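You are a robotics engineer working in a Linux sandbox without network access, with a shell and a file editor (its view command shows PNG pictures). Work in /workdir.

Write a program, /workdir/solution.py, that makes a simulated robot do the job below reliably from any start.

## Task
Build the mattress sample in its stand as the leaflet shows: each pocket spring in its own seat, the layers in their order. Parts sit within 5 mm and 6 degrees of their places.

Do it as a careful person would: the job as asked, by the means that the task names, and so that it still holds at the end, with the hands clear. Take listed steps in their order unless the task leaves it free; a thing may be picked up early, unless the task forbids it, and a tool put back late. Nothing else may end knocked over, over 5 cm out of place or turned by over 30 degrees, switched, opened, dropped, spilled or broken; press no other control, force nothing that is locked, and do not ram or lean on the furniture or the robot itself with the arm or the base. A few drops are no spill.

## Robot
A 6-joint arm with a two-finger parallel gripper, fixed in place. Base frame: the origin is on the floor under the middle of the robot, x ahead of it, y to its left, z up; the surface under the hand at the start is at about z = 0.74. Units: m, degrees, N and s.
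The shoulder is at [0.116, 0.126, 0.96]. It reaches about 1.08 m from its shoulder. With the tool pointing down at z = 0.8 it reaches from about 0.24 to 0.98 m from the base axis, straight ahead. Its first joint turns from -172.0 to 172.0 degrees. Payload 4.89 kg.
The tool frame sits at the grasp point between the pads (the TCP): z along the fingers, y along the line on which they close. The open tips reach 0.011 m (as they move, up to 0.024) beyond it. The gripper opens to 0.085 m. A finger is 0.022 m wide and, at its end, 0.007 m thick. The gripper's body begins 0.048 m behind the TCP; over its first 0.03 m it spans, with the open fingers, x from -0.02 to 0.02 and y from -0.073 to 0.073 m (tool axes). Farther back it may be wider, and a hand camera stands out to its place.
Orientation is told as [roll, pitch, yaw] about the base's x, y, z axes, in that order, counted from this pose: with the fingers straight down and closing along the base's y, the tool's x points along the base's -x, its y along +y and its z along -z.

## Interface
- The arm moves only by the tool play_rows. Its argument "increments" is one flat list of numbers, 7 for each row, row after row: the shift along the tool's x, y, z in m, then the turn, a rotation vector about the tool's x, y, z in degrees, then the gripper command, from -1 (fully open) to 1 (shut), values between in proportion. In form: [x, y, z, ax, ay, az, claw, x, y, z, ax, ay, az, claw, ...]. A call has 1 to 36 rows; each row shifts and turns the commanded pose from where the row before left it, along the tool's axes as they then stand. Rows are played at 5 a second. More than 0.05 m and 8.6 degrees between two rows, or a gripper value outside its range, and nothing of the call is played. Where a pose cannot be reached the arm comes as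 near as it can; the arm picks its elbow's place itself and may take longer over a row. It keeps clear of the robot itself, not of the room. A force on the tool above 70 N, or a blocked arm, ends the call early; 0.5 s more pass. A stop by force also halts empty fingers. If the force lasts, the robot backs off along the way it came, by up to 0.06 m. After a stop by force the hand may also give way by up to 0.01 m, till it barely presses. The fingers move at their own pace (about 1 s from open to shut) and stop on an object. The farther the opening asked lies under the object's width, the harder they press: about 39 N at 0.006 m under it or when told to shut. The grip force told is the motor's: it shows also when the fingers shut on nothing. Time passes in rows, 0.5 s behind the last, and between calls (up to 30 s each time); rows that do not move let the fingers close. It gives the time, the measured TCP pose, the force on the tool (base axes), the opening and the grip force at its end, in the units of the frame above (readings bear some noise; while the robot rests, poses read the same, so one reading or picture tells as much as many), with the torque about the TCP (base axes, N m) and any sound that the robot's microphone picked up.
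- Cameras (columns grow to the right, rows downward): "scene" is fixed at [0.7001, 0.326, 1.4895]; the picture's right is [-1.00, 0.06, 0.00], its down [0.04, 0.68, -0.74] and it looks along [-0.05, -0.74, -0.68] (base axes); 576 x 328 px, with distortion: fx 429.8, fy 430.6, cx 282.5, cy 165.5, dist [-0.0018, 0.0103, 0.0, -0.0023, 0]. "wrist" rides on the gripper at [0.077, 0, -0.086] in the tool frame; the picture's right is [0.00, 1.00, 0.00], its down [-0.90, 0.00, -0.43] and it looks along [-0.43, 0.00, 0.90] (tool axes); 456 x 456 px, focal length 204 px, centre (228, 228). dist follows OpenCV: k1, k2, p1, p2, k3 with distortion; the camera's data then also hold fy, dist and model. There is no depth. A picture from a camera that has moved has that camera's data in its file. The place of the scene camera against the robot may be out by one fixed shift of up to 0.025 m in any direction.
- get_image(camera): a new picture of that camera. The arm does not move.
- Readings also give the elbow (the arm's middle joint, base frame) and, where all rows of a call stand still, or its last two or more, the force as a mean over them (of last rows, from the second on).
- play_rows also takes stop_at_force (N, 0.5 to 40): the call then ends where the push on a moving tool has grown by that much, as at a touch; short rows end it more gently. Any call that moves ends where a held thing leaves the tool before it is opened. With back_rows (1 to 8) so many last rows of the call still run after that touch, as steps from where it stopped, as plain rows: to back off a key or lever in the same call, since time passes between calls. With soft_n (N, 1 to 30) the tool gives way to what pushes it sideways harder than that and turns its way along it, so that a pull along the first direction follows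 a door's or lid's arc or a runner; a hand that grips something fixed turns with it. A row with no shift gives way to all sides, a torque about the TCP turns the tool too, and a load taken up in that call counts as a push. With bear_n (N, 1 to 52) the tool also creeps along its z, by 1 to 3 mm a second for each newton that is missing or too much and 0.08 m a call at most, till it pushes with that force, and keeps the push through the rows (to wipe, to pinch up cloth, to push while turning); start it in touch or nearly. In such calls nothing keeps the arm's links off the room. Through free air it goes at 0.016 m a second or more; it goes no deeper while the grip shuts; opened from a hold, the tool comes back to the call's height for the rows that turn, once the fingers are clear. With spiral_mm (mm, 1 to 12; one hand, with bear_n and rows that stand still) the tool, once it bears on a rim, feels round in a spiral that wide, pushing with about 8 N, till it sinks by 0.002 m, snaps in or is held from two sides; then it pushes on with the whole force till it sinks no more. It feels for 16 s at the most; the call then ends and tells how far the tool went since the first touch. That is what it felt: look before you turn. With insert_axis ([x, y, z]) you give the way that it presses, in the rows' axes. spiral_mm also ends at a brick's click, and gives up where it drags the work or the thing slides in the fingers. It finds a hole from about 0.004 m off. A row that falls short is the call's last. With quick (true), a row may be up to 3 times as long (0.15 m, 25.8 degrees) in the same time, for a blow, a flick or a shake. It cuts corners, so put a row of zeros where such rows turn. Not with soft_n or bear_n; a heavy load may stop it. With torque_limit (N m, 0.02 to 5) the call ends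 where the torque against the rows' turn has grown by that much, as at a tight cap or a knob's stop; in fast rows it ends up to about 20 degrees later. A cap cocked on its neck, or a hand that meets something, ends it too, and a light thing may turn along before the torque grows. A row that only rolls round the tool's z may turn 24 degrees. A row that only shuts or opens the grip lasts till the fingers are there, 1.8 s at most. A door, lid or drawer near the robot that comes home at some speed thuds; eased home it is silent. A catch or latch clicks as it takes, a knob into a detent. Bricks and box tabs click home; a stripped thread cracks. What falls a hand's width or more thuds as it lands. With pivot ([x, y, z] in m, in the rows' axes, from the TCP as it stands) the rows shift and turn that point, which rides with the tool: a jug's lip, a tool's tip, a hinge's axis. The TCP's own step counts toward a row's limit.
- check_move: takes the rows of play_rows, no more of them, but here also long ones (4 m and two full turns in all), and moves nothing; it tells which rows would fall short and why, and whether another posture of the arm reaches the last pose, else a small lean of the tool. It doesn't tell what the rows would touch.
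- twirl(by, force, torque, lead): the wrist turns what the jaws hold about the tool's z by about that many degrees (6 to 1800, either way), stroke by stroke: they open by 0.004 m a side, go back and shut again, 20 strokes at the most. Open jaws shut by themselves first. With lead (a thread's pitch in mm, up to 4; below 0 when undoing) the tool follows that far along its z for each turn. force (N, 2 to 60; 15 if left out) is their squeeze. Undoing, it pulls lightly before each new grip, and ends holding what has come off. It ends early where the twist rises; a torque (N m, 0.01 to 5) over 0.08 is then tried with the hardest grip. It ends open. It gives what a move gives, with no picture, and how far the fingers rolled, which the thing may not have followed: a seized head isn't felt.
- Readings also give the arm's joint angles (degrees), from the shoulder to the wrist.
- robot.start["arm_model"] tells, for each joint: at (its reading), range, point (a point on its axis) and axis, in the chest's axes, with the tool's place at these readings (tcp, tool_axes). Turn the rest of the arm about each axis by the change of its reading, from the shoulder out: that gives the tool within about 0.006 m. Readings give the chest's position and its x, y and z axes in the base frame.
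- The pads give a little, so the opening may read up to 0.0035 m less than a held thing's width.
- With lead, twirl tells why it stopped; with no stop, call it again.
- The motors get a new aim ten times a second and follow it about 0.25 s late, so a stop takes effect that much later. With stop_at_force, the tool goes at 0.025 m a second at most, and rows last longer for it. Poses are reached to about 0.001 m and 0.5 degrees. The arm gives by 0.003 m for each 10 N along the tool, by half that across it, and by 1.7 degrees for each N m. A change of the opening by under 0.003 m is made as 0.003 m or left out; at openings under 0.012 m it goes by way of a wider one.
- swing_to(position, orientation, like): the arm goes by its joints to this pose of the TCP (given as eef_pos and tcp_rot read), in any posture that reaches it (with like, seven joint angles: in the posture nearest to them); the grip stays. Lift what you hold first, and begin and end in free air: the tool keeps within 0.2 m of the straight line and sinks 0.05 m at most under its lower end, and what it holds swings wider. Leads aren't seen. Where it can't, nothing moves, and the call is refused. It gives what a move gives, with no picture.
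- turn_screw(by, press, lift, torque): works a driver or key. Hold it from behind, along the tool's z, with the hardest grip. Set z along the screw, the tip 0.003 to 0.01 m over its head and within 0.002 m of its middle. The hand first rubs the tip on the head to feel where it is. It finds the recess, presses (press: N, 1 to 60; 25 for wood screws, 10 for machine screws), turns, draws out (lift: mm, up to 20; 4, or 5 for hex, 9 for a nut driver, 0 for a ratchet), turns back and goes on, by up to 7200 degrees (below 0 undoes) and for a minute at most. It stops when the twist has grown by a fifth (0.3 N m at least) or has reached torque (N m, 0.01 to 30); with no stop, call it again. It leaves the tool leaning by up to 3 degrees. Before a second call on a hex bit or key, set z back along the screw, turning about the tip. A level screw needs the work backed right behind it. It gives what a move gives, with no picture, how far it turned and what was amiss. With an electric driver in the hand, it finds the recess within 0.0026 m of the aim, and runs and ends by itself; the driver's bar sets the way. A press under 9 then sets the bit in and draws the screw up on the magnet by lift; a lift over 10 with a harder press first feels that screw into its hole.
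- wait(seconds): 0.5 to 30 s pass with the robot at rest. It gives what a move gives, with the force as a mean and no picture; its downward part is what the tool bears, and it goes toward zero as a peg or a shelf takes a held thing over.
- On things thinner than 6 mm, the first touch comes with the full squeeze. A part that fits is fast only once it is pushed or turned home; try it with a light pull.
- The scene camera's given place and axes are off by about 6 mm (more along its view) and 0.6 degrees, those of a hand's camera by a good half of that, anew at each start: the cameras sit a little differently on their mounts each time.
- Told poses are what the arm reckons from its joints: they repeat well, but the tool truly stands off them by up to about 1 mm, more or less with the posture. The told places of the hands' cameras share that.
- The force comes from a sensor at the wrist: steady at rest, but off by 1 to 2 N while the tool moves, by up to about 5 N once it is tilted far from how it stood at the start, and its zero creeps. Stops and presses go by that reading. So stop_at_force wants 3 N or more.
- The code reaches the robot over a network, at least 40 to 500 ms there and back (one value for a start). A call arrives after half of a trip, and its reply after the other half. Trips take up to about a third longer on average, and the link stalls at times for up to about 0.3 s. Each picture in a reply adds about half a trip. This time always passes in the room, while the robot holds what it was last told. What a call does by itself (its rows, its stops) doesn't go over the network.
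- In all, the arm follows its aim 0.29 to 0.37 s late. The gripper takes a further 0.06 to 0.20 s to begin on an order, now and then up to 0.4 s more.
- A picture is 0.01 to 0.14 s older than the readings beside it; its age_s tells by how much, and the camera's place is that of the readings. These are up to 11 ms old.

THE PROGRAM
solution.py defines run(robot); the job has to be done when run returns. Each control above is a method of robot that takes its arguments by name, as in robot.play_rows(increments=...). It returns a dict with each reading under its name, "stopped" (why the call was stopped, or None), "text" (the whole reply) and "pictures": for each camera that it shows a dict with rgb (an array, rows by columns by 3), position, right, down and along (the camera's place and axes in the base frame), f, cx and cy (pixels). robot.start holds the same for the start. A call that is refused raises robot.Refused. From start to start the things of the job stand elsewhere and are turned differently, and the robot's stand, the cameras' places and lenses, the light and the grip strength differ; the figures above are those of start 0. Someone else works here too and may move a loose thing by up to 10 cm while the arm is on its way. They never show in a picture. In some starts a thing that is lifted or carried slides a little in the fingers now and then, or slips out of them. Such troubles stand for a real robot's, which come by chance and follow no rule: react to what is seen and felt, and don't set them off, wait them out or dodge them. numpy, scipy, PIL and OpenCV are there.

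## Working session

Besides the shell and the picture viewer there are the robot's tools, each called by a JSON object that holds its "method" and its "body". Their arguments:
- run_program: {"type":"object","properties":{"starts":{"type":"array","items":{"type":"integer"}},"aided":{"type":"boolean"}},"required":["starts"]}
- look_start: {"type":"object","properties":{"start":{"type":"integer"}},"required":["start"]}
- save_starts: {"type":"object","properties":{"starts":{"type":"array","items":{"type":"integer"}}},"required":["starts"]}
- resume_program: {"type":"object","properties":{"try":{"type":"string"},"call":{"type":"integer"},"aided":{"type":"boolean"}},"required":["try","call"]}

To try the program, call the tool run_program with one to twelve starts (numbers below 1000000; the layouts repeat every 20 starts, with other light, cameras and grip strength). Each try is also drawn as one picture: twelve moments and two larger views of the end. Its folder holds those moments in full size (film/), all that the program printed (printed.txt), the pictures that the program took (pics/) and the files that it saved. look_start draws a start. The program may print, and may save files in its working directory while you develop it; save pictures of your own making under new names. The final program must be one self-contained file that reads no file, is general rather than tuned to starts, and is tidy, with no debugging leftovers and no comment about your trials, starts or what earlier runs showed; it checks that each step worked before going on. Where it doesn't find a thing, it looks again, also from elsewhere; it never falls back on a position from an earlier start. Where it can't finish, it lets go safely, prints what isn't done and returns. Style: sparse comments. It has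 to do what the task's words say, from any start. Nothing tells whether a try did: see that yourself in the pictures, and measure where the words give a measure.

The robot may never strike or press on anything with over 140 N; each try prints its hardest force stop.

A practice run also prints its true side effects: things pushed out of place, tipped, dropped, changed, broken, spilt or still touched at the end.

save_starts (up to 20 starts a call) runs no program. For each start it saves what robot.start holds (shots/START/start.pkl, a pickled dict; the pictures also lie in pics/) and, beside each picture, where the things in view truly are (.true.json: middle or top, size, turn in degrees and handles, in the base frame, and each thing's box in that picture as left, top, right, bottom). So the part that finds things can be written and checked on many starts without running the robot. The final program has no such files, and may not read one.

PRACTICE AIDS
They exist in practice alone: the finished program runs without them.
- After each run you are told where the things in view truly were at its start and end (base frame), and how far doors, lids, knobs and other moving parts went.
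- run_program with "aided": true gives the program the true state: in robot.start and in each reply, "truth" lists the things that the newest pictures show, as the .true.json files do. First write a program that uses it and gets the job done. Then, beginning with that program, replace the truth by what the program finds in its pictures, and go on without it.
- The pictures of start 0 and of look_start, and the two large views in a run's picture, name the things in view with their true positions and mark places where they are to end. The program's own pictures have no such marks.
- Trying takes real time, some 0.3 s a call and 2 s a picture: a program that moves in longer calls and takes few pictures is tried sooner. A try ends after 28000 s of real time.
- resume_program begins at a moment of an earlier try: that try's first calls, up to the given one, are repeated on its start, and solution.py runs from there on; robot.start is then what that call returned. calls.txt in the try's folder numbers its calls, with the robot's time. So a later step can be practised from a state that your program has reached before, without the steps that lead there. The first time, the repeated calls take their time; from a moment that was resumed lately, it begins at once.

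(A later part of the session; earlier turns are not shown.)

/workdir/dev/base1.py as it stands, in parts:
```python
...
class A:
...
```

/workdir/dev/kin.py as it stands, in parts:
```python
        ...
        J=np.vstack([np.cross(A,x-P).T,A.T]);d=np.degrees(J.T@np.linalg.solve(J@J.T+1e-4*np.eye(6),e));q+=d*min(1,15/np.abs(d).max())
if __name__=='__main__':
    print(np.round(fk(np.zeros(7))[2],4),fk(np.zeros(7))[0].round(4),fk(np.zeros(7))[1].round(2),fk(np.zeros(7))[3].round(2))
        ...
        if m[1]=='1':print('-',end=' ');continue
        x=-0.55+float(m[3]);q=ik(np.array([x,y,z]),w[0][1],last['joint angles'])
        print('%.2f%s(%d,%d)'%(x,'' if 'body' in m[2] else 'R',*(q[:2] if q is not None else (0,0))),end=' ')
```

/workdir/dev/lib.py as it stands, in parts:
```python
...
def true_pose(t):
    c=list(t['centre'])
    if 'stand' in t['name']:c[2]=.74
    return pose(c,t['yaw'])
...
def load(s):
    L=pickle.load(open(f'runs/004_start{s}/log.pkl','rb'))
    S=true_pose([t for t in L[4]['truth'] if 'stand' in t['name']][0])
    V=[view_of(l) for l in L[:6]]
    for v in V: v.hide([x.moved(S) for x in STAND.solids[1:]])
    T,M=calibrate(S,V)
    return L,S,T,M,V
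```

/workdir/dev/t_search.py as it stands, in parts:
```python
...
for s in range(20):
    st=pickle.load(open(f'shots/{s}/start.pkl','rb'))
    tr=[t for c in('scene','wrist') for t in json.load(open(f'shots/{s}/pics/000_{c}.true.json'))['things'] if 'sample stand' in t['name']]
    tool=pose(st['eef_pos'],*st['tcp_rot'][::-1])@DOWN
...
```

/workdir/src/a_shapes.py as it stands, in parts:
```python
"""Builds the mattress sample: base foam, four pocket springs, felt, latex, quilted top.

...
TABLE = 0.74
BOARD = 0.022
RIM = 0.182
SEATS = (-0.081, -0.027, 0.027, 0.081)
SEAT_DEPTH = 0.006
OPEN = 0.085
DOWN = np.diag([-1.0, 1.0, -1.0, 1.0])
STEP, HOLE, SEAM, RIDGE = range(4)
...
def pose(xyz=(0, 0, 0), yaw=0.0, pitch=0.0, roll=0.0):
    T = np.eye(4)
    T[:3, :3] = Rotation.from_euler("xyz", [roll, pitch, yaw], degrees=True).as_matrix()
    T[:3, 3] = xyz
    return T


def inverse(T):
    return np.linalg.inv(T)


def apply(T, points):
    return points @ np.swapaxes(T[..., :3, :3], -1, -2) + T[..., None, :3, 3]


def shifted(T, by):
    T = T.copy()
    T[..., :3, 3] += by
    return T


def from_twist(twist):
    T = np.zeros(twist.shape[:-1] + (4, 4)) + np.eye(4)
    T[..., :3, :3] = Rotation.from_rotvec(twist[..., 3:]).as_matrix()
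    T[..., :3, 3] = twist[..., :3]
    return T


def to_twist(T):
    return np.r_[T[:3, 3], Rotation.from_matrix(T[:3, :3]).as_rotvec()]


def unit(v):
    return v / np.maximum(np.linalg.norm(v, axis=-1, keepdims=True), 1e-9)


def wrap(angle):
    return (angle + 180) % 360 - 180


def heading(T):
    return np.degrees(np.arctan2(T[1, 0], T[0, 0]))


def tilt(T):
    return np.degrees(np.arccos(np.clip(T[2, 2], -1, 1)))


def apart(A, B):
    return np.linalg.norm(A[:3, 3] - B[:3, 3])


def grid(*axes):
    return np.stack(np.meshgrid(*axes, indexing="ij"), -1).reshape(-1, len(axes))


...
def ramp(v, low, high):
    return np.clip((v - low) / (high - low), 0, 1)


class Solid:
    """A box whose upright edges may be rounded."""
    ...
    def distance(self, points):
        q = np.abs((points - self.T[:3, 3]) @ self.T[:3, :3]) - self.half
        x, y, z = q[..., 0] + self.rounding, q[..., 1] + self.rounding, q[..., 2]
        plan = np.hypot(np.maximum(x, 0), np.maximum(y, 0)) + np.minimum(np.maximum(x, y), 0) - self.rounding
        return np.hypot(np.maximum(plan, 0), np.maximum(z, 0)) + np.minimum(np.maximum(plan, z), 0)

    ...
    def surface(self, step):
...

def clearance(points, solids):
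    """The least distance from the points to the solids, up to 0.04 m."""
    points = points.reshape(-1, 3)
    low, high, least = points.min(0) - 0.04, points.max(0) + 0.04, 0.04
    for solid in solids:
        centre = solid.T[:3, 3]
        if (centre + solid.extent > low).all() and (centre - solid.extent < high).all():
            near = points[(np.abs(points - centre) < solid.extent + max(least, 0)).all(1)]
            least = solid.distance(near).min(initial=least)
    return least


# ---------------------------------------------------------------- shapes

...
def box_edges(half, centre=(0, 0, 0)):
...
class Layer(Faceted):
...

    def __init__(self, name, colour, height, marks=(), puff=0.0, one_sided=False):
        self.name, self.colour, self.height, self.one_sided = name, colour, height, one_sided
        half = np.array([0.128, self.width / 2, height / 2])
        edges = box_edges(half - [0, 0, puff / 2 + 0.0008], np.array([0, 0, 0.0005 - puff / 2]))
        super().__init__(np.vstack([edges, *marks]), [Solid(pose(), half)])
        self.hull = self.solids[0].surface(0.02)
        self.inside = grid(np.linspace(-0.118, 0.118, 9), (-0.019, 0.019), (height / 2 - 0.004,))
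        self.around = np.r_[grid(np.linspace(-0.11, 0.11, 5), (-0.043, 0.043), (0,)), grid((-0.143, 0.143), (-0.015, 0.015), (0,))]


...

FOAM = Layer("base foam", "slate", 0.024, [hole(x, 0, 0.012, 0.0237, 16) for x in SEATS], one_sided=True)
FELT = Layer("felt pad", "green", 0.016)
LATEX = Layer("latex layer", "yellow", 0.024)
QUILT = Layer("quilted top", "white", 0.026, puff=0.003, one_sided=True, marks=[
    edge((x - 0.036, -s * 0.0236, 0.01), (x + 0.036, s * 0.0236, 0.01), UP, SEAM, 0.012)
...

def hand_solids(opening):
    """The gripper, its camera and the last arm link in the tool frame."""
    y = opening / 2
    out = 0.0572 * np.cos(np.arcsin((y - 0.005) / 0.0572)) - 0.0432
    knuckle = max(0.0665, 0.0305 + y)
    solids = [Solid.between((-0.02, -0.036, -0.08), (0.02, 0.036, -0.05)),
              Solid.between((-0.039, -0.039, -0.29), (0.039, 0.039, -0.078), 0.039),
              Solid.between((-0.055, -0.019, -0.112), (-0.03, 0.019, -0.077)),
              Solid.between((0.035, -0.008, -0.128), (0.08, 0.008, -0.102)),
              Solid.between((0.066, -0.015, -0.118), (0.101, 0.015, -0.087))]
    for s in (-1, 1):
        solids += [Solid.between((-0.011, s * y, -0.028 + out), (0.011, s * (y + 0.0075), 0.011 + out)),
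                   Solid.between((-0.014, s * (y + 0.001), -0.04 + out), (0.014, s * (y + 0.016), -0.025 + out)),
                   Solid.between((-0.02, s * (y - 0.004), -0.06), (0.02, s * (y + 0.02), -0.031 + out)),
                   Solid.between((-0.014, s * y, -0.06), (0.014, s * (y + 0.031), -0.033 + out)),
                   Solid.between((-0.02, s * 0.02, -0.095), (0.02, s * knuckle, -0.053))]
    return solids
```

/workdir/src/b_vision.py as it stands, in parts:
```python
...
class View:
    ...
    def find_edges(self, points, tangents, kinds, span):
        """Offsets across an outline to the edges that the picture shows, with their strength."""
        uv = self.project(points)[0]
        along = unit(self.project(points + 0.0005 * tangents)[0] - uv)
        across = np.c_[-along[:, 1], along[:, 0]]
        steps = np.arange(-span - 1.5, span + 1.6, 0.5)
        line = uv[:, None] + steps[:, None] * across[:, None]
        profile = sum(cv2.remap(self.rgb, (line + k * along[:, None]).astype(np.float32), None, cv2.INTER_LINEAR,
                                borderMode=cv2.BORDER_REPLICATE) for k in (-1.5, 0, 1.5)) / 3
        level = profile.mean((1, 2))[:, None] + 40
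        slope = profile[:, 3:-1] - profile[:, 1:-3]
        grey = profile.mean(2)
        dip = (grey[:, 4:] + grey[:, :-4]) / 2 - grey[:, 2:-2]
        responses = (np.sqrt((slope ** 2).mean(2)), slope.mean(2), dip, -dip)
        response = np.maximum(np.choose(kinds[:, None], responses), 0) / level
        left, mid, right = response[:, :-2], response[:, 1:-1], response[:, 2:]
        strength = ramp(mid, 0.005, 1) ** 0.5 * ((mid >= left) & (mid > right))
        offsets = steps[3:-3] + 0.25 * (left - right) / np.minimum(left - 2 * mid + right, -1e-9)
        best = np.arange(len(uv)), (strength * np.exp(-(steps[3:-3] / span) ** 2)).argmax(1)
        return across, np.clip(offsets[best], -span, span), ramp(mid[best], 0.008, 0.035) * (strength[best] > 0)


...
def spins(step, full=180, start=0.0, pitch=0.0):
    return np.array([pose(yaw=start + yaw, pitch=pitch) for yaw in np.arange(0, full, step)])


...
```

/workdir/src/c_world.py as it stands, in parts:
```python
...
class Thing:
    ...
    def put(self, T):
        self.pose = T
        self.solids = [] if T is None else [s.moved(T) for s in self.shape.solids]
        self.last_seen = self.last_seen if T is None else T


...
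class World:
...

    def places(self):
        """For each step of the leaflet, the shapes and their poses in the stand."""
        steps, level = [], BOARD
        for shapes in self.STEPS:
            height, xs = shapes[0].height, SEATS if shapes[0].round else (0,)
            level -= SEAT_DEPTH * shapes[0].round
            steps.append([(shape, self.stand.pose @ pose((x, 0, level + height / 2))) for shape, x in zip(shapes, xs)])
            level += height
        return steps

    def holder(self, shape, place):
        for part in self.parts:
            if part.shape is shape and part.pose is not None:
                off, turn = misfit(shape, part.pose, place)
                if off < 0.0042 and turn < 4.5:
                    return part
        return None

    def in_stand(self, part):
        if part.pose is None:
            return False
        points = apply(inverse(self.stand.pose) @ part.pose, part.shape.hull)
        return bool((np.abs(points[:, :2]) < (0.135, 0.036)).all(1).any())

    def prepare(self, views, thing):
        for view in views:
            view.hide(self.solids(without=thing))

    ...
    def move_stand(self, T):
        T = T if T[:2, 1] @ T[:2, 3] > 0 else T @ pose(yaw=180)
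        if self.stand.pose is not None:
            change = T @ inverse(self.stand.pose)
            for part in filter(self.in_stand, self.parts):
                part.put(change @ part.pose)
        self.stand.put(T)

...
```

View /workdir/pics/w.png

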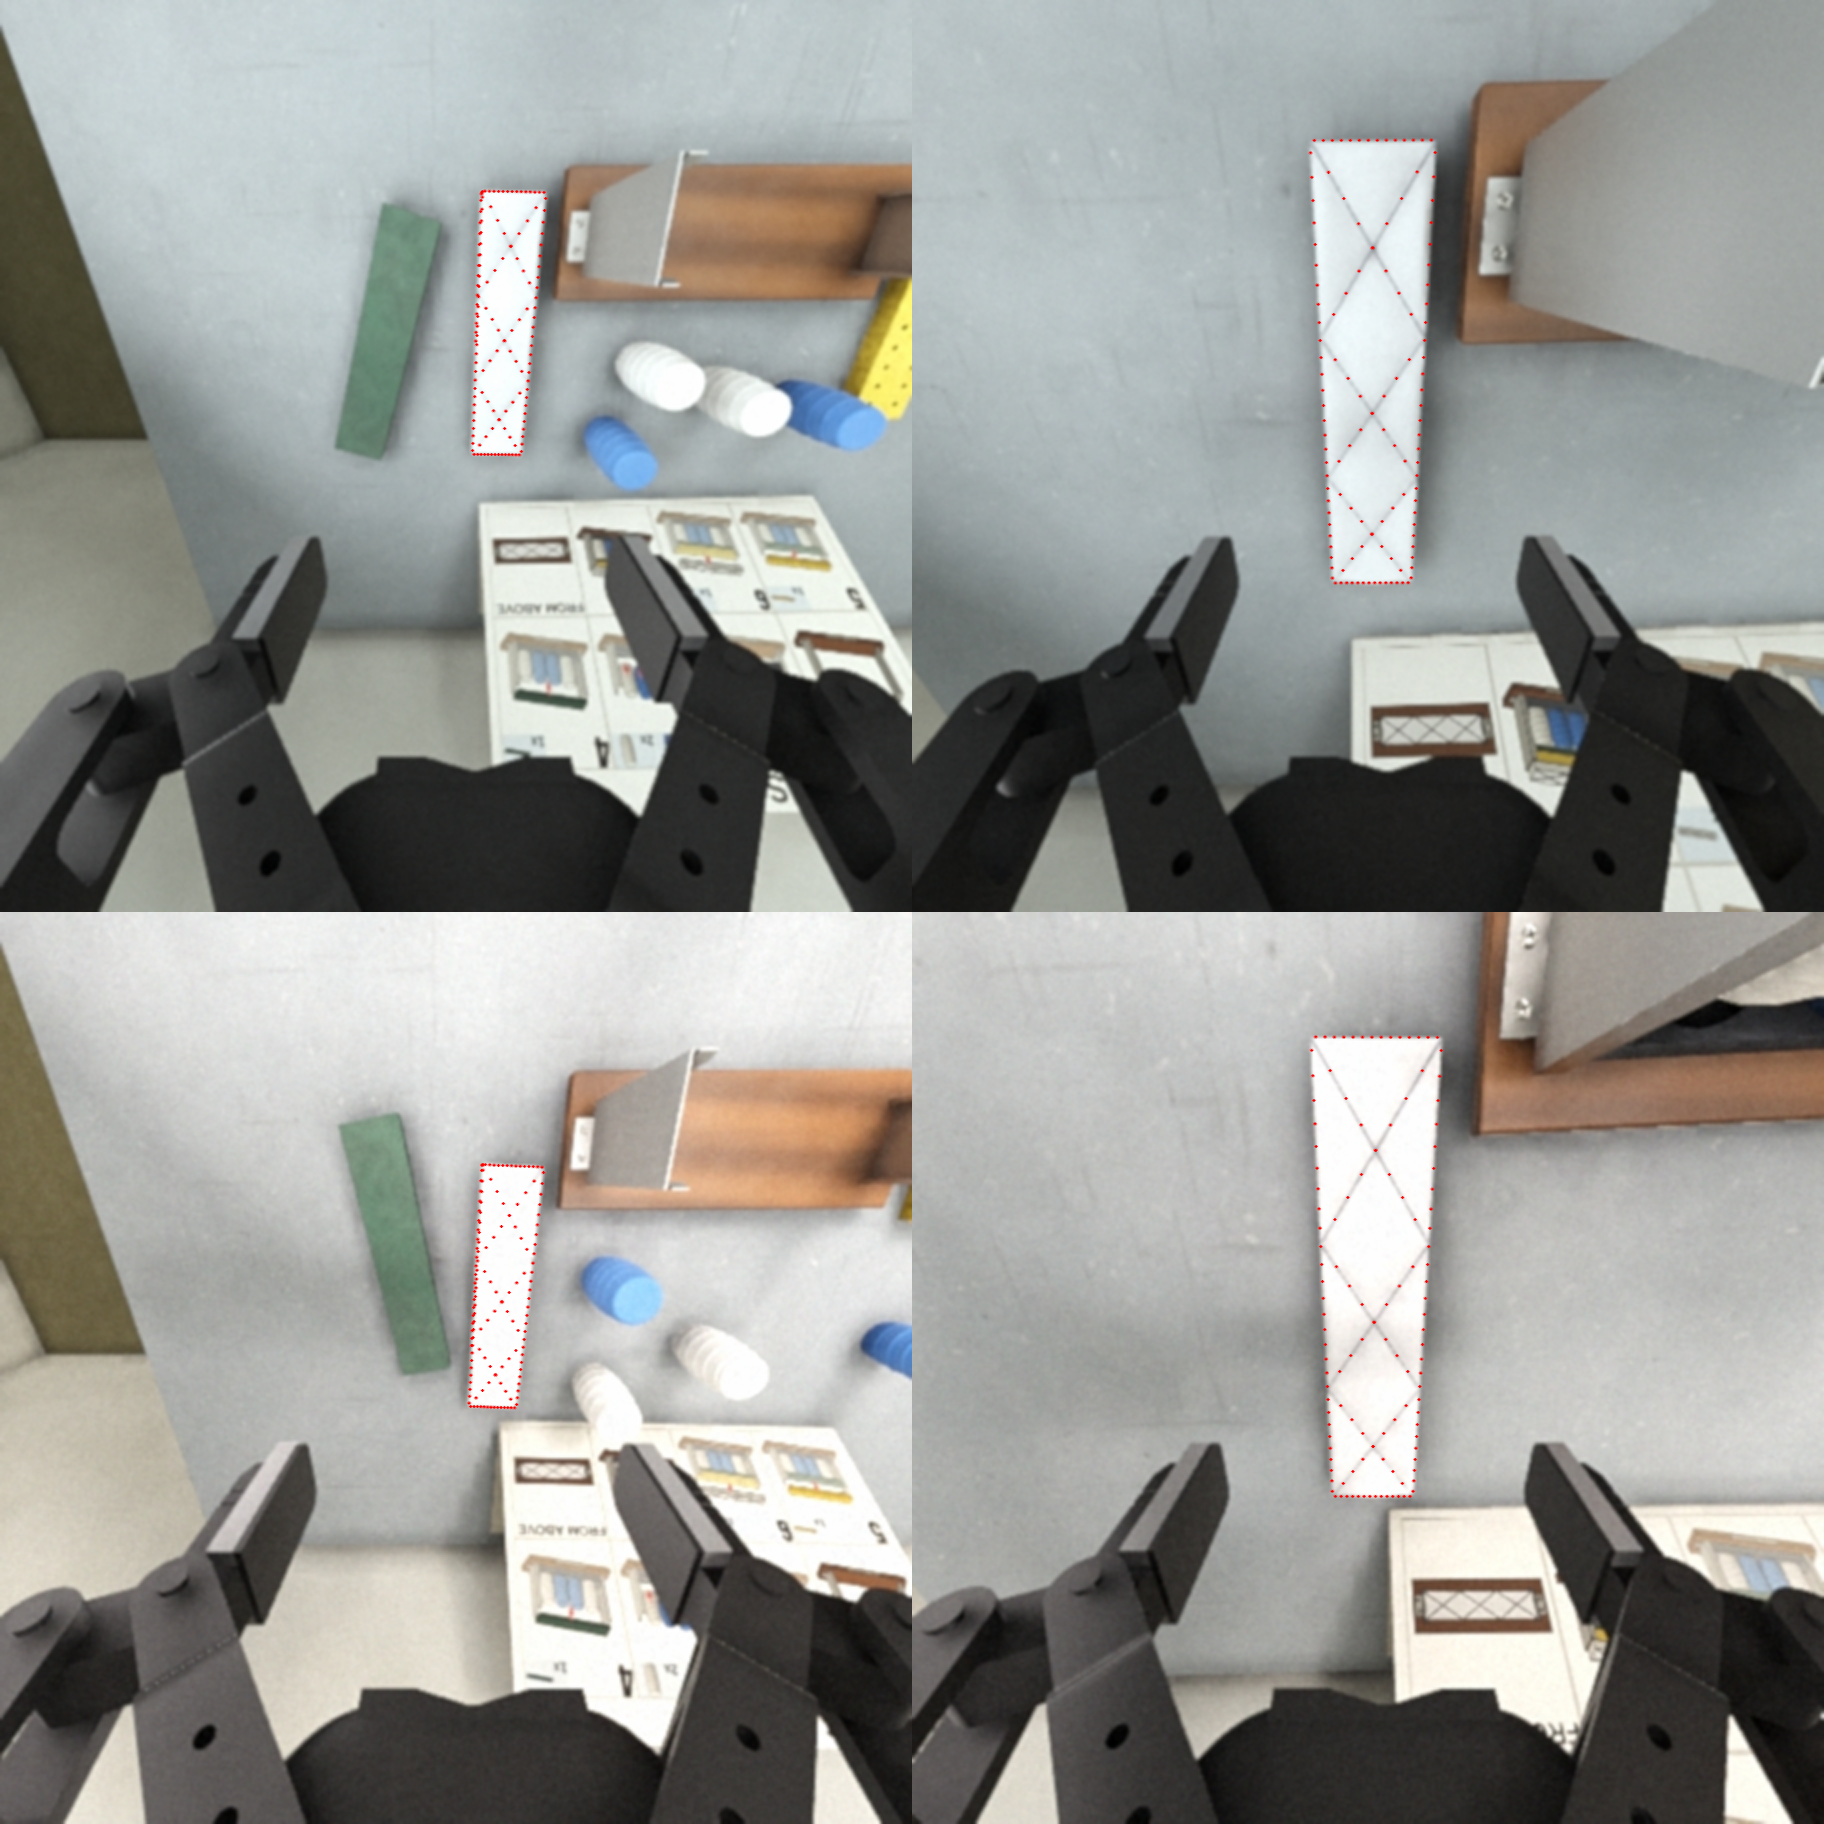

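```bash
cd /workdir && python3 - <<'E'
p='src/a_shapes.py';s=open(p).read()
s=s.replace("marks=(), puff=0.0, one_sided=False):","marks=(), bevel=0.0008):")
s=s.replace("self.name, self.colour, self.height, self.one_sided = name, colour, height, one_sided","self.name, self.colour, self.height, self.one_sided = name, colour, height, bool(marks)")
s=s.replace("edges = box_edges(half - [0, 0, puff / 2 + 0.0008], np.array([0, 0, 0.0005 - puff / 2]))\n        super().__init__(np.vstack([edges, *marks]),","super().__init__(np.vstack([box_edges(half - [0, 0, bevel]), *marks]),")
s=s.replace("for x in SEATS], one_sided=True)","for x in SEATS])").replace("puff=0.003, one_sided=True, marks","bevel=0.0038, marks")
open(p,'w').write(s)
p='src/b_vision.py';s=open(p).read()
s=s.replace("slope.mean(2), dip, -dip)","slope.mean(2), 2 * dip, -dip)")
open(p,'w').write(s)
E
cat > src/d_arm.py <<'E'


# ---------------------------------------------------------------- the arm

class Trouble(Exception):
    """A step did not work; the job takes stock and tries again."""


@lru_cache(maxsize=None)
def hand_points(millimetres, step):
    return np.vstack([s.surface(step) for s in hand_solids(millimetres / 1000)])


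def between(a, b, count):
    """Poses on the straight way from a to b, without a."""
    share = np.arange(1, count + 1)[:, None] / count
    T = a @ from_twist(share * np.r_[0, 0, 0, to_twist(inverse(a) @ b)[3:]])
    T[:, :3, 3] = a[:3, 3] + share * (b - a)[:3, 3]
    return T


def raised(T, by):
    return shifted(T, (0, 0, by))


class Arm:
    UPPER, FOREARM, SIDE, WRIST, HAND = 0.425, 0.392, 0.134, 0.1, 0.242
    # The first joint's limit beside the robot's mast, by the upper arm's lean.
    MAST = ((26, 35, 40, 46, 61), (-107, -112, -115, -121, -145))

    def __init__(self, robot):
        self.robot = robot
        self.base = np.add(robot.start["chest position"], robot.start["arm_model"]["point"][0])
        self.body = Solid.between((-0.15, -0.17, 0.5), (0.2, 0.17, 1.1))
        self.asked = OPEN
        self.read(robot.start)

    def read(self, reply):
        roll, pitch, yaw = reply["tcp_rot"]
        self.tool = pose(reply["eef_pos"], yaw, pitch, roll) @ DOWN
        self.opening, self.squeeze = reply["width"], reply["grasp_force"]
        self.stopped = reply["stopped"]

    def posture(self, tools):
        """For tool poses: the margin to the arm's limits in degrees, the last joint, and points along the links."""
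        along = tools[:, :3, 2]
        wrist = tools[:, :3, 3] - self.HAND * along - self.base
        radius = np.maximum(np.hypot(wrist[:, 0], wrist[:, 1]), 0.2)
        turn = np.arctan2(wrist[:, 1], wrist[:, 0]) - np.arcsin(self.SIDE / radius)
        out = np.c_[np.cos(turn), np.sin(turn), 0 * turn]
        left = np.cross([0, 0, 1], out)
        axis = unit(np.cross(along, left))
        end = wrist - self.WRIST * axis - self.SIDE * left
        span = np.linalg.norm(end, axis=1)
        rise = np.arccos(np.clip((self.UPPER ** 2 + span ** 2 - self.FOREARM ** 2) / (2 * self.UPPER * span), -1, 1))
        lean = np.arctan2((end * out).sum(1), end[:, 2]) - rise
        roll = np.degrees(np.arctan2((np.cross(tools[:, :3, 0], axis) * along).sum(1), -(axis * tools[:, :3, 0]).sum(1)))
        margin = np.min([np.degrees(turn) - np.interp(np.degrees(lean), *self.MAST), 2 * np.degrees(rise) - 12,
                         172 - np.abs(roll), 200 * (radius - 0.3)], axis=0)
        elbow = self.UPPER * (np.sin(lean)[:, None] * out + np.cos(lean)[:, None] * [0, 0, 1])
        links = [wrist - 0.5 * self.WRIST * axis, end + self.SIDE * left, end + 0.06 * left, end, (2 * end + elbow) / 3]
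        return margin, roll, np.stack(links, 1) + self.base

    def rows(self, path):
        steps = inverse(np.concatenate([self.tool[None], path[:-1]])) @ path
        turns = Rotation.from_matrix(steps[:, :3, :3]).as_rotvec(degrees=True)
        return np.c_[steps[:, :3, 3], turns, np.full(len(path), 1 - 2 * self.asked / OPEN)]

    def agrees(self, path):
        """Whether the robot's own check lets the path pass."""
        coarse = path[np.unique(np.linspace(0, len(path) - 1, 30).round().astype(int))]
        try:
            return not self.robot.check_move(increments=self.rows(coarse).ravel().tolist())["would fall short"]
        except self.robot.Refused:
            return False

    def follow(self, path, **options):
        """Plays a path; ends early, with self.stopped set, at a touch or a slip."""
        rows = self.rows(np.concatenate([path, path[-1:]]))
        for start in range(0, len(rows), 36):
            reply = self.robot.play_rows(increments=rows[start:start + 36].ravel().tolist(), **options)
            self.read(reply)
            if self.stopped:
                return
            if "out of reach" in reply["text"]:
                raise Trouble("a pose was out of reach")

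    def go(self, goal, step=0.025, **options):
        turn = np.degrees(np.linalg.norm(to_twist(inverse(self.tool) @ goal)[3:]))
        self.follow(between(self.tool, goal, int(max(apart(self.tool, goal) / step, turn / 5)) + 1), **options)

    def feel(self, goal):
        """Goes slowly, and tells whether a touch ended the move."""
        self.go(goal, 0.005, stop_at_force=4)
        return bool(self.stopped)

    def grip(self, opening):
        self.asked = opening
        self.follow(self.tool[None])

    def picture(self, camera):
        return self.robot.get_image(camera=camera)["pictures"][camera]
E
python3 - <<'E'
import pickle,re
res,last=pickle.load(open('/workdir/runs/006_start9/res.pkl','rb'))
print({re.sub(r'[\d.]+','#',t)[:300] for w,t in res})
E
cat solution.py | head -50; grep -h -o "held thing.\{0,120\}" runs/004_start*/printed.txt | sort | uniq -c | head; grep -h "stop" runs/004_start3/printed.txt | head -5
```

```text
{"would fall short: row # (row #: the arm would meet the robot's body; short by # m and # degrees; no clear posture reaches the last pose from here; it does with the tool turned by [-#, #, #] degrees about the base axes)", 'would fall short: row # (row #: joint # at its end (# is at the shoulder); short by # m and # degrees; no clear posture reaches the last pose from here)', 'would fall short: row # (row #: joint # at its end (# is at the shoulder); short by # m and # degrees; no clear posture reaches the last pose from here; it does with the tool turned by [-#, #, #] degrees about the base axes)', "would fall short: row # (row #: the arm would meet the robot's body; short by # m and # degrees; another posture of the arm reaches the last pose)", "would fall short: row # (row #: the arm would meet the robot's body; short by # m and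 # degrees; no clear posture reaches the last pose from here; it does with the tool turned by [-#, -#, #] degrees about the base axes)", "would fall short: row # (row #: the arm would meet the robot's body; short by # m and # degrees; no clear posture reaches the last pose from here; it does with the tool turned by [#, #, #] degrees about the base axes)", "would fall short: row #, # (row #: the arm would meet the robot's body; short by # m and # degrees; no clear posture reaches the last pose from here; it does with the tool turned by [-#, #, #] degrees about the base axes)", "would fall short: row # (row #: the arm would meet the robot's body; short by # m and # degrees; no clear posture reaches the last pose from here)", 'every row is in reach', 'would fall short: row #, # (row #: joint # at its end (# is at the shoulder); short by # m and # degrees; no clear posture reaches the last pose from here)'}
import numpy as np, pickle, time
from scipy.spatial.transform import Rotation as Rot
R0 = np.diag([-1.0, 1.0, -1.0])
def rot_of(rpy): return Rot.from_euler('xyz', rpy, degrees=True).as_matrix() @ R0
def Rz(a): return Rot.from_euler('z', a, degrees=True).as_matrix()
def down(yaw, tilt=0): return Rz(yaw) @ Rot.from_euler('y', tilt, degrees=True).as_matrix() @ R0
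class A:
    def __init__(s, robot):
        s.r = robot; s.last = robot.start; s.g = -1; s.log = []
        s.sync()
    def sync(s):
        s.p = np.array(s.last['eef_pos']); s.R = rot_of(s.last['tcp_rot'])
    def go(s, p, R=None, g=None, step=0.04, turn=8, hold=0, **kw):
        R = s.R if R is None else R; p = np.array(p, float)
        if g is not None: s.g = g
        rv = Rot.from_matrix(s.R.T @ R).as_rotvec(degrees=True)
        n = max(1, int(np.ceil(max(np.linalg.norm(p - s.p) / step, np.linalg.norm(rv) / turn))))
        rows = []; Rc = s.R.copy(); d = (p - s.p) / n
        for i in range(n):
            rows.append(list(Rc.T @ d) + list(rv / n) + [s.g]); Rc = Rc @ Rot.from_rotvec(rv / n, degrees=True).as_matrix()
        rows += [[0] * 6 + [s.g]] * hold
        for i in range(0, len(rows), 36):
            s.last = s.r.play_rows(increments=[float(v) for r in rows[i:i + 36] for v in r], **kw)
            if s.last['stopped']: break
        s.p, s.R = p, R
        L = s.last
        if L['stopped']: s.sync()
        return L
    def snap(s, cam='wrist'):
        r = s.r.get_image(camera=cam)
        s.log.append(dict(cam=cam, pic=r['pictures'][cam], p=s.last['eef_pos'], rot=s.last['tcp_rot'], width=s.last['width'], truth=r.get('truth')))
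        return r
def run(robot):
    a = A(robot)
    a.go((0.15, -0.6, 1.1), down(0)); a.go((0.15, -0.6, 1.1), down(-90))
    res = []
    def chk(*wps):
        p, R = a.p, a.R; rows = []
        for q, R2 in wps:
            q = np.array(q)
            rows += list(R.T @ (q - p)) + list(Rot.from_matrix(R.T @ R2).as_rotvec(degrees=True)) + [-1]
            p, R = q, R2
        r = robot.check_move(increments=[float(v) for v in rows])
        res.append((wps, r['text']))
    t = time.time()
    for z in (0.62, 0.69, 0.76, 0.83, 0.9, 0.97, 1.04, 1.11, 1.2):
        for y in np.arange(-0.36, -0.97, -0.04):
            chk(((0.15, y, z), down(-90)), ((-0.55, y, z), down(-90)))
    pickle.dump((res, a.last), open('res.pkl', 'wb'))
    print(time.time() - t, robot.wait(seconds=0.5)['time'])
```

```bash
cd /workdir && python3 - <<'E'
p='src/a_shapes.py';s=open(p).read()
a=s.index("def clearance");b=s.index("# ---------------------------------------------------------------- shapes")
s=s[:a]+'''def clearance(points, solids, least=0.04):
    """The least distance from the points to the solids, where it lies under the given one."""
    points = points.reshape(-1, 3)
    low, high = points.min(0) - least, points.max(0) + least
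    for solid in solids:
        centre = solid.T[:3, 3]
        if (centre + solid.extent > low).all() and (centre - solid.extent < high).all():
            near = points[(np.abs(points - centre) < solid.extent + max(least, 0)).all(1)]
            least = solid.distance(near).min(initial=least)
    return least


'''+s[b:]
s=s.replace('''def unit(v):''','''def raised(T, by):
    return shifted(T, (0, 0, by))


def unit(v):''')
s=s.replace('''def grid(*axes):''','''def turn_between(A, B):
    return np.degrees(np.arccos(np.clip(((A[:3, :3] * B[:3, :3]).sum() - 1) / 2, -1, 1)))


def grid(*axes):''')
s=s.replace('''def hand_solids(opening):
    """The gripper, its camera and the last arm link in the tool frame."""
    y = opening / 2
    out = 0.0572 * np.cos(np.arcsin((y - 0.005) / 0.0572)) - 0.0432
''','''def tip_travel(opening):
    """How much further the fingertips reach than when fully open."""
    return np.sqrt(0.0572 ** 2 - (opening / 2 - 0.005) ** 2) - 0.0432


def hand_solids(opening):
    """The gripper, its camera and the last arm link in the tool frame."""
    y, out = opening / 2, tip_travel(opening)
''')
s=s.replace("OPEN = 0.085\n","OPEN, READY, SHUT = 0.085, 0.072, 0.04\n")
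open(p,'w').write(s)
p='src/d_arm.py';s=open(p).read()
s=s.replace('''def raised(T, by):
    return shifted(T, (0, 0, by))


''','')
s=s.replace('''return not self.robot.check_move(increments=self.rows(coarse).ravel().tolist())["would fall short"]''','''return "fall short" not in self.robot.check_move(increments=self.rows(coarse).ravel().tolist())["text"]''')
s=s.replace('''        turn = np.degrees(np.linalg.norm(to_twist(inverse(self.tool) @ goal)[3:]))
        self.follow(between(self.tool, goal, int(max(apart(self.tool, goal) / step, turn / 5)) + 1), **options)
''','''        count = int(max(apart(self.tool, goal) / step, turn_between(self.tool, goal) / 5)) + 1
        self.follow(between(self.tool, goal, count), **options)
''')
s=s.replace('''def hand_points(millimetres, step):
    return np.vstack([s.surface(step) for s in hand_solids(millimetres / 1000)])''','''def hand_points(opening, step):
    return np.vstack([s.surface(step) for s in hand_solids(opening)])''')
open(p,'w').write(s)
p='src/c_world.py';s=open(p).read()
a=s.index("    def places");b=s.index("    def holder")
s=s[:a]+'''    def places(self):
        """For each step of the leaflet, the shapes and their poses in the stand."""
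        steps, level = [], BOARD
        for shapes in self.STEPS:
            frame, xs, height = self.stand.pose, (0,), shapes[0].height
            if shapes[0].round:
                xs, level, foam = SEATS, level - SEAT_DEPTH, self.holder(*steps[0][0])
                if foam:
                    frame = pose((*foam.pose[:2, 3], TABLE), heading(frame) + wrap(2 * (heading(foam.pose) - heading(frame))) / 2)
            steps.append([(shape, frame @ pose((x, 0, level + height / 2))) for shape, x in zip(shapes, xs)])
            level += height
        return steps

    def progress(self):
        """The parts that sit right, and the next step's free places as (step, index)."""
        seated = []
        for number, step in enumerate(self.places()):
            holders = [self.holder(*place) for place in step]
            seated += filter(None, holders)
            if not all(holders):
                return seated, [(number, i) for i, holder in enumerate(holders) if not holder]
        return seated, []

    def place(self, slot):
        return self.places()[slot[0]][slot[1]]

'''+s[b:]
s=s.replace('''    def prepare(self''','''    def covered(self, part):
        """Whether another part lies on this one."""
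        above = apply(part.pose, part.shape.hull * 0.8) + np.outer((0.012, 0.025), (0, 0, 1))[:, None]
        higher = [p for p in self.parts if p.pose is not None and p.pose[2, 3] > part.pose[2, 3] + 0.008]
        return clearance(above, [s for p in higher for s in p.solids]) < 0

    def lost(self):
        return [part for part in self.parts if part.pose is None]

    def prepare(self''')
open(p,'w').write(s)
E
cat > src/e_plan.py <<'E'


# ---------------------------------------------------------------- planning

HOVER, LIFT = 0.075, 0.025


def grips(shape):
    """Ways to hold a part, plainest first: a cost, and the tool's pose in the part's frame."""
    if shape.round:
        ways = [(abs(pitch) / 15, pose((0, 0, 0.03), pitch=pitch)) for pitch in range(-90, 91, 15)]
    else:
        ways = []
        for pitch, shift in product((0, 15, -15, 30, 45), (0, -0.02, 0.02, -0.04, 0.04)):
            a = np.radians(pitch)
            height = (0.011 + tip_travel(SHUT)) * np.cos(a) + 0.011 * abs(np.sin(a)) + 0.001 - shape.height / 2
            ways.append((abs(pitch) / 15 + 30 * abs(shift), pose((shift, 0, height), pitch=pitch)))
    return [(cost, T @ DOWN) for cost, T in sorted(ways, key=lambda way: way[0])]


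def crowding(room):
    return 3 * ramp(0.008 - room, 0, 0.005)


def turn_path(start, goal, spin):
    """Orientations from start to goal, by share of the way, turning about the vertical the short or long way."""
    change = Rotation.from_matrix(goal[:3, :3] @ start[:3, :3].T)
    yaw = wrap(2 * np.degrees(np.arctan2(*change.as_quat()[2:])))
    swing = (Rotation.from_euler("z", -yaw, degrees=True) * change).as_rotvec()
    yaw -= spin * 360 * np.sign(yaw)

    def at(share):
        turn = Rotation.from_rotvec(np.outer(share, (0, 0, np.radians(yaw)))) * Rotation.from_rotvec(np.outer(share, swing))
        return turn.as_matrix() @ start[:3, :3]
    return abs(yaw) + np.degrees(np.linalg.norm(swing)), at


class Planner:
    def __init__(self, arm, world):
        self.arm, self.world = arm, world
        self.whim = 0.0

    def obstacles(self, without=None):
        return self.world.solids(without) + [self.arm.body]

    def room(self, tool, rise, solids):
        """The open hand's clearance on its way straight down to a pose; negative where it cannot go."""
        if tool[2, 2] > -0.45 or apply(tool, hand_points(0.05, 0.02))[:, 2].min() < TABLE:
            return -1
        tools = np.array([raised(tool, z) for z in np.linspace(0, rise, int(rise / 0.012) + 2)])
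        margin, _, links = self.arm.posture(tools)
        if margin.min() < 0.7 or links[..., 2].min() < TABLE + 0.07 or clearance(links, solids, 0.07) < 0.07:
            return -1
        return clearance(apply(tools, hand_points(READY, 0.007)), solids, 0.01)

    def routes(self, start, goal, part=None, seat=None):
        """Clear paths between two tool poses, cheapest first. A part in the hand travels low."""
        a, b = start[:3, 3], goal[:3, 3]
        solids = self.obstacles(part)
        hand = hand_points(READY, 0.02)
        laden = hand if part is None else np.r_[hand, apply(seat, part.shape.hull)]
        under = 0 if part is None else TABLE - (laden @ start[:3, :3].T)[:, 2].min()
        vias = (a + b)[:2] / 2 + grid(*[np.arange(-3, 4) * 0.09] * 2)
        detours = np.linalg.norm(vias - a[:2], axis=1) + np.linalg.norm(vias - b[:2], axis=1) - np.linalg.norm((a - b)[:2])
        vias = [(0, a[:2], 0), (0, b[:2], 1)] + [(0.08, v, share) for v in vias[detours < 0.3] for share in (1, 0.5, 0)]
        floors = [z for z in np.arange(0.82, 1.12, 0.035) if z > min(a[2], b[2])] + [0]
        options = []
        for (turn, at), floor, (cost, via, share) in product([turn_path(start, goal, spin) for spin in (0, 1)], floors, vias):
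            first, second = max(floor, a[2]), max(floor, b[2])
            corners = np.array([a, [*a[:2], first], [*via, first], [*via, second], [*b[:2], second], b])
            lengths = np.linalg.norm(np.diff(corners, axis=0), axis=1)
            shares = np.array([0, 0, share, share, 1, 1])
            effort = lengths + 0.001 * turn * np.diff(shares)
            drop = 0 if part is None else (corners[1:, 2] + corners[:-1, 2]) / 2 - under
            options.append((cost + (effort * (1 + 6 * drop)).sum(), corners, lengths, shares, turn, at))
        for _, corners, lengths, shares, turn, at in sorted(options, key=lambda option: option[0]):
            counts = np.ceil(np.maximum(lengths / 0.025, np.diff(shares) * turn / 6) - 1e-6).astype(int)
            along = np.concatenate([[0]] + [leg + np.r_[np.arange(1, n + 1), n] / n for leg, n in enumerate(counts) if n])
            path = np.tile(np.eye(4), (len(along), 1, 1))
            path[:, :3, 3] = np.stack([np.interp(along, range(6), c) for c in corners.T], 1)
            path[:, :3, :3] = at(np.interp(along, range(6), shares))
            margin, roll, links = self.arm.posture(path)
            if margin.min() < min(0, margin[0] - 0.2) or np.abs(np.diff(roll)).max(initial=0) > 90:
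                continue
            level = (along >= 1) & (along <= 4) & (along > 0)
            if level.any() and clearance(apply(path[level], laden), solids, 0.018) < 0.018:
                continue
            if clearance(apply(path[along > 4], hand) if along[-1] > 4 else b, solids, 0.002) < 0.002:
                continue
            if clearance(links, solids, 0.065) >= 0.065:
                yield path

    def viewpoints(self, spot, yaw):
        """Tool poses from which the wrist camera looks down on a spot, best first."""
        azimuth = max(np.arctan2(spot[1], spot[0]), np.radians(-65))
        inward = unit(0.55 * np.array([np.cos(azimuth), np.sin(azimuth), 0]) - [*spot[:2], 0])
        for back in np.arange(0, 0.45, 0.06):
            lean = from_twist(np.r_[0, 0, 0, 0.7 * np.arctan2(back, 0.4) * np.cross([0, 0, 1], inward)])
            tool = shifted(lean @ pose(yaw=yaw) @ DOWN, [*spot[:2], 1.135] + back * inward) @ pose((-0.077, 0, 0.086))
            if self.arm.posture(tool[None])[0][0] > 1:
                yield tool

    def variants(self, shape, T):
        """The poses that mean the same for this shape."""
        if not shape.round:
            return [T, T @ pose(yaw=180)]
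        if tilt(T) < 10:
            T = T @ pose(yaw=heading(self.world.stand.pose) - heading(T))
        ends = [T] if tilt(T) < 45 else [T, T @ pose(roll=180)]
        return [end @ turn for end in ends for turn in spins(15, 360)]

    def targets(self, part, slot):
        """Poses to put a part in, with their costs: its slot or, without one, a free spot on the table."""
        shape, stand = part.shape, self.world.stand.pose
        if slot:
            place = self.world.place(slot)[1]
            toward_middle = 180 * ((inverse(stand) @ place)[0, 3] < 0)
            turns = (0, 180, -20, 20, 160, 200) if shape.round else (0, 180)
            return [(0.3 * shape.round * k, place @ pose(yaw=toward_middle + turn)) for k, turn in enumerate(turns)]
        rests = [(0, shape.height / 2, 0)] + [(5, shape.width / 2, pitch) for pitch in (90, -90) if shape.round]
        solids, found = self.obstacles(part), []
        for x, y, (cost, height, pitch) in product((0, -0.1, 0.1, -0.2, 0.2), (-0.15, -0.19, 0.15), rests):
            spot = stand @ pose((x, y, height))
            ease = self.arm.posture((pose(spot[:3, 3], np.degrees(np.arctan2(spot[1, 3], spot[0, 3]))) @ DOWN)[None])[0][0]
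            for T in spot @ spins(45, 360, pitch=pitch):
                if ease > 3 and clearance(apply(T, shape.hull), solids) > 0.035:
                    found.append((cost + 3 * apart(T, part.pose) + ramp(12 - ease, 0, 9), T))
        return found

    def headroom(self, part, target, slot):
        """How far above its target a part moves in."""
        if not slot:
            return 0.04
        return 0.122 if part.shape.round else max(TABLE + RIM + 0.022 - target[2, 3] + part.shape.height / 2, 0.022)

    def landings(self, part, seat, slot, targets):
        """The targets that the hand can serve, holding the part so, with their costs; cheapest first."""
        solids, count = self.obstacles(part), 0
        for cost, target in sorted(targets, key=lambda t: t[0]):
            room = self.room(target @ inverse(seat), max(self.headroom(part, target, slot), 0.06), solids)
            if room > 0.003:
                yield cost + crowding(room) + self.whim * RANDOM.random(), target
                count += 1
                if count == 6:
                    return

    def approaches(self, part, seat, slot, target, start):
        """Where the hand stops to look before it puts the part down: beside the stand, or else above the target."""
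        above = raised(target @ inverse(seat), self.headroom(part, target, slot))
        beside = [shifted(above, side * self.world.stand.pose[:3, 1]) for side in (-0.09, 0.09)] if slot else []
        stops = sorted(beside, key=lambda T: apart(T, start)) + [above]
        return [T for T in stops if self.arm.posture(between(above, T, 4))[0].min() > 0.3]

    def grasp(self, part, slot):
        """The tool pose at which to take a part so that it can go to the slot, or None."""
        targets, solids = self.targets(part, slot), self.obstacles()
        best, least = None, np.inf
        for cost, grip in grips(part.shape):
            if cost >= least or (slot and part.shape.round and cost > 2):
                break
            rooms = [(T @ grip, self.room(T @ grip, HOVER, solids)) for T in self.variants(part.shape, part.pose)]
            picks = [(crowding(room) + self.whim * RANDOM.random() + turn_between(self.arm.tool, tool) / 400, tool)
                     for tool, room in rooms if room > 0.003]
            seat = inverse(grip)
            landings = list(self.landings(part, seat, slot, targets)) if picks else []
            pairs = [(cost + a + b + self.wrist_travel(tool, target @ grip) / 300, tool, target)
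                     for (a, tool), (b, target) in product(picks, landings)]
            for total, tool, target in sorted(pairs, key=lambda pair: pair[0])[:2]:
                start = raised(tool, LIFT)
                stops = self.approaches(part, seat, slot, target, start) if total < least else []
                if any(next(self.routes(start, stop, part, seat), None) is not None for stop in stops):
                    best, least = tool, total
        return best

    def wrist_travel(self, a, b):
        return np.ptp(self.arm.posture(np.array([a, b]))[1])

    def next_move(self):
        """The part to take, its slot (None for a spot on the table) and the grasp."""
        world = self.world
        seated, slots = world.progress()
        loose = [p for p in world.parts if p not in seated and p.pose is not None]
        strays = [p for p in loose if world.in_stand(p)]
        wanted = []
        for slot in slots:
            shape, place = world.place(slot)
            wanted += [(p, slot) for p in sorted(loose, key=lambda p: apart(p.pose, place)) if p.shape is shape]
        moves = [(p, slot) for p, slot in wanted if not strays or strays == [p]]
        moves += [(p, None) for p in strays or dict.fromkeys(p for p, _ in wanted)]
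        near = [other for other in loose if any(other is not p and apart(other.pose, p.pose) < 0.16 for p, _ in moves)]
        for part, slot in moves + [(p, None) for p in near]:
            tool = None if world.covered(part) else self.grasp(part, slot)
            if tool is not None:
                return part, slot, tool
        raise Trouble("no part of the next step can be taken")
E
cat > dev/t_plan.py <<'E'
from dev.lib import *
class Rb:
    def __init__(s,st): s.start=st
def world_of(s):
    d={};springs=[]
    for c in('scene','wrist'):
        for t in json.load(open(f'shots/{s}/pics/000_{c}.true.json'))['things']:
            if t['name']=='pocket spring':
                if all(np.linalg.norm(np.subtract(t['centre'],u['centre']))>.01 for u in springs): springs.append(t)
            elif t['name']=='leaflet': d.setdefault('leaf',[]).append(t)
            else: d[t['name']]=t
    extra={1:((.57,.15),90),5:((.05,-.57),0),18:((.51,-.368),45),19:((.51,-.438),45)}
    S=true_pose(d['sample stand']) if 'sample stand' in d else pose((*extra[s][0],.74),extra[s][1])
    W=World();W.move_stand(S);S=W.stand.pose
    t=min(d['leaf'],key=lambda t:np.linalg.norm(np.array(t['centre'])-S[:3,3]));c=pose(t['centre'][:2]+[.74],t['yaw'])
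    if (c[:3,1]@c[:3,3])<0:c=c@pose(yaw=180)
    W.leaflet.put(c@pose((0,-.0965,0)))
    for p in W.parts:
        t=(springs.pop(0) if springs else None) if p.shape.round else d.get(p.shape.name)
        p.put(true_pose(t) if t else S@pose((.1*len(W.lost())-.3,-.15,p.shape.height/2)))
    return W
if __name__=='__main__':
  for s in map(int,sys.argv[1:]) if sys.argv[1:] else range(20):
    st=pickle.load(open(f'shots/{s}/start.pkl','rb'));A=Arm(Rb(st));W=world_of(s);P=Planner(A,W)
    m,r,_=A.posture(A.tool[None]); assert abs(r[0]-st['joint angles'][6])<1
    out=[];T0=time.time()
    for k in range(14):
        if not W.progress()[1]:break
        t0=time.time()
        try: part,slot,tool=P.next_move()
        except Trouble as e: out.append('FAIL');break
        ok=next(P.routes(A.tool,raised(tool,HOVER)),None) is not None
        seat=inverse(tool)@part.pose
        if part.shape.round: seat=inverse(tool)@min(P.variants(part.shape,part.pose),key=lambda T:turn_between(T@DOWN,tool))
        c,target=min(P.landings(part,seat,slot,P.targets(part,slot)),key=lambda t:t[0])
        g=inverse(seat)
        out.append('%s%s%s(p%d,s%d,r%.0f,%.0fs)'%(part.shape.colour[0],'' if slot else '*','' if ok else '!noroute',round(np.degrees(np.arcsin(-g[0,2]))),round(g[0,3]*1000),P.room(tool,HOVER,P.obstacles())*1000,time.time()-t0))
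        part.put(target);A.tool=raised(target@g,HOVER)
    print(s,' '.join(out).replace('p0,s0,','').replace(',0s',''))
E
time python3 -m dev.t_plan
```

```text
Traceback (most recent call last):
  File "/workdir/dev/t_plan.py", line 24, in <module>
    st=pickle.load(open(f'shots/{s}/start.pkl','rb'));A=Arm(Rb(st));W=world_of(s);P=Planner(A,W)
                                                                      ~~~~~~~~^^^
  File "/workdir/dev/t_plan.py", line 15, in world_of
    t=min(d['leaf'],key=lambda t:np.linalg.norm(np.array(t['centre'])-S[:3,3]));c=pose(t['centre'][:2]+[.74],t['yaw'])
          ~^^^^^^^^
KeyError: 'leaf'

real	0m0.741s
user	0m0.678s
sys	0m0.086s
```

```bash
cd /workdir && python3 - <<'E'
p='dev/t_plan.py';s=open(p).read()
s=s.replace("    t=min(d['leaf'],","    d.setdefault('leaf',[]).append(dict(centre=list(apply(S,np.array([[0,.39,0]]))[0]),yaw=heading(S),far=1))\n    t=min([t for t in d['leaf'] if np.linalg.norm(np.array(t['centre'])-S[:3,3])<.5][:1],")
open(p,'w').write(s)
E
time python3 -m dev.t_plan
```

```text
0 s(r8,1s) w(r9) b(r9) b(r9) w(r9) g(r8,1s) y(r8) w(r8)
1 s(r8) w(r8) b(r9) b(r9) w(r9) g(r8,1s) y(r8,1s) w(r8)
2 s(r8,1s) w(r9) b(r9) b(r9) w(r9) g(r8,1s) y(r8) w(r8,1s)
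3 s(r8,1s) w(r9) b(r9) b(r9) w(r9) g(r8,1s) y(r8) w(p0,s40,r8,1s)
4 s(r8,1s) w(r9) b(r9) b(r9) w(r9) g(r8) y(r8) w(r8)
5 s(r8) w(r8) b(r9) b(p15,s0,r9) w(p30,s0,r9,1s) g(p-30,s0,r8) y(r8) w(p30,s0,r8)
6 s(r8,1s) w(r9) b(r9) b(r9) w(r9) g(r8) y(r8) w(r8)
7 s(r8,1s) w(r9) b(r9) b(r9) w(r9) g(r8) y(r8) w(r8)
8 s(r8,1s) w(r9) b(r8) b(r9) w(r9) g(r8,1s) y(r8) w(r8)
9 s(r8,1s) w(r9) b(r9) b(r9) w(p-15,s0,r9) w*(p30,s0,r8,1s) FAIL
10 s(r8,1s) w(r9) b(r9) b(r9) w(r9) g(r8,1s) FAIL
11 s(r8,1s) w(r9) b(r9) b(r9) w(r9) g(r8) y(r8) w(r8)
12 s(r8,1s) w(r9) b(r9) b(r9) w(r9) g(r8) y(r8) w(r8)
13 s(r8,1s) w(r8) b(r9) b(r9) w(r9) g(r8) y(r8) w(r8)
14 s(r8,1s) w(r9) b(r9) b(r9) w(p-15,s0,r9) g(p15,s0,r8) y(r8) w!noroute(p30,s40,r8,2s)
15 s(r8) w(r9) b(r9) b(r9) w(r9) g(p30,s20,r8,1s) y(r8) w(p30,s0,r8,1s)
16 s(r8,1s) w(r9) b(r8) b(r9) w(r9) g(r8) y(r8) w(p0,s-40,r7,1s)
17 s(r8,1s) w(r9) b(r9) b(r9) w(r9) g(r8) y(r8) w(r8)
18 s(r8,1s) w(r9) b(r9) b(r9) w(r9) g(r8) y(r8) w(r8)
19 s(r8) w(r9) b(r9) b(r9) w(r9) g(r8) y(r8) w(r8)
real	1m5.091s
user	1m4.811s
sys	0m0.415s
```

```bash
cd /workdir && python3 - <<'E'
p='src/e_plan.py';s=open(p).read()
s=s.replace("product((0, 15, -15, 30, 45), (0, -0.02, 0.02, -0.04, 0.04))","product((0, 15, -15, 30, 45, 60), np.arange(-4, 5) * 0.02)")
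s=s.replace("abs(pitch) / 15 + 30 * abs(shift)","abs(pitch) / 15 + 20 * abs(shift) + 600 * shift ** 2")
s=s.replace("""                if any(next(self.routes(start, stop, part, seat), None) is not None for stop in stops):
                    best, least = tool, total
        return best
""","""                if any(self.linked(start, stop, part, seat) for stop in stops) and self.linked(self.arm.tool, raised(tool, HOVER)):
                    best, least = tool, total
        return best

    def linked(self, *journey):
        return next(self.routes(*journey), None) is not None
""")
open(p,'w').write(s)
E
time python3 -m dev.t_plan 5 9 10 14 15 3 16; python3 - <<'E'
import sys;sys.path.insert(0,'/workdir')
from dev.t_plan import *
for s in range(20):
    W=world_of(s);print(s,[((inverse(W.stand.pose)@W.parts[k].pose)[:2,3].round(3).tolist(),round(heading(inverse(W.stand.pose)@W.parts[k].pose)%180)) for k in(6,7)],end='; ')
E
```

```text
5 s(r8,1s) w(r8) b(r9) b(p15,s0,r9,1s) w(p30,s0,r9,1s) g(p-30,s0,r8,1s) y(r8) w(p30,s0,r8,1s)
9 s(r8,1s) w(r9) b(r9) b(r9) w(p-15,s0,r9,1s) g(p-45,s-60,r8,2s) y(r5,1s) w(p30,s0,r8,1s)
10 s(r8,1s) w(r9) b(r9) b(r9) w(r9,1s) g(r8,1s) y(p0,s-60,r5,1s) w(r8)
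14 s(r8,1s) w(r9) b(r9) b(r9) w(p-15,s0,r9) g(p15,s0,r8,1s) y(r8,1s) w(p45,s0,r5,3s)
15 s(r8) w(r9) b(r9) b(r9) w(r9) g(p30,s20,r8,1s) y(r8) w(p30,s0,r8,1s)
3 s(r8,1s) w(r9) b(r9) b(r9) w(r9) g(r8,1s) y(r8,1s) w(p0,s40,r8,1s)
16 s(r8,1s) w(r9) b(r8) b(r9) w(r9) g(r8) y(r8,1s) w(p0,s-40,r7,2s)
0 [([-0.237, 0.054], 93), ([0.25, 0.041], 91)]; 1 [([-0.222, 0.013], 90), ([0.216, 0.04], 95)]; 2 [([-0.226, 0.101], 94), ([0.23, 0.004], 88)]; 3 [([-0.221, -0.007], 89), ([0.2, 0.04], 91)]; 4 [([-0.21, 0.051], 90), ([0.204, 0.093], 89)]; 5 [([-0.211, 0.089], 91), ([0.211, 0.057], 94)]; 6 [([-0.233, 0.104], 89), ([0.216, 0.045], 94)]; 7 [([-0.211, -0.063], 94), ([0.206, 0.144], 88)]; 8 [([-0.206, 0.091], 88), ([0.212, 0.04], 84)]; 9 [([-0.206, 0.017], 90), ([0.234, 0.024], 91)]; 10 [([-0.2, -0.011], 90), ([0.214, 0.089], 90)]; 11 [([-0.224, 0.08], 95), ([0.242, 0.095], 79)]; 12 [([-0.215, 0.133], 87), ([0.221, 0.027], 92)]; 13 [([-0.207, 0.066], 94), ([0.23, -0.009], 97)]; 14 [([-0.21, 0.061], 89), ([0.218, -0.028], 93)]; 15 [([-0.223, 0.069], 96), ([0.253, 0.03], 104)]; 16 [([-0.231, 0.023], 81), ([0.205, -0.026], 91)]; 17 [([-0.217, 0.07], 90), ([0.225, 0.043], 88)]; 18 [([-0.214, 0.076], 92), ([0.376, 0.01], 100)]; 19 [([-0.23, 0.04], 80), ([0.218, 0.025], 96)]; 
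real	0m36.765s
user	0m36.620s
sys	0m0.227s
```

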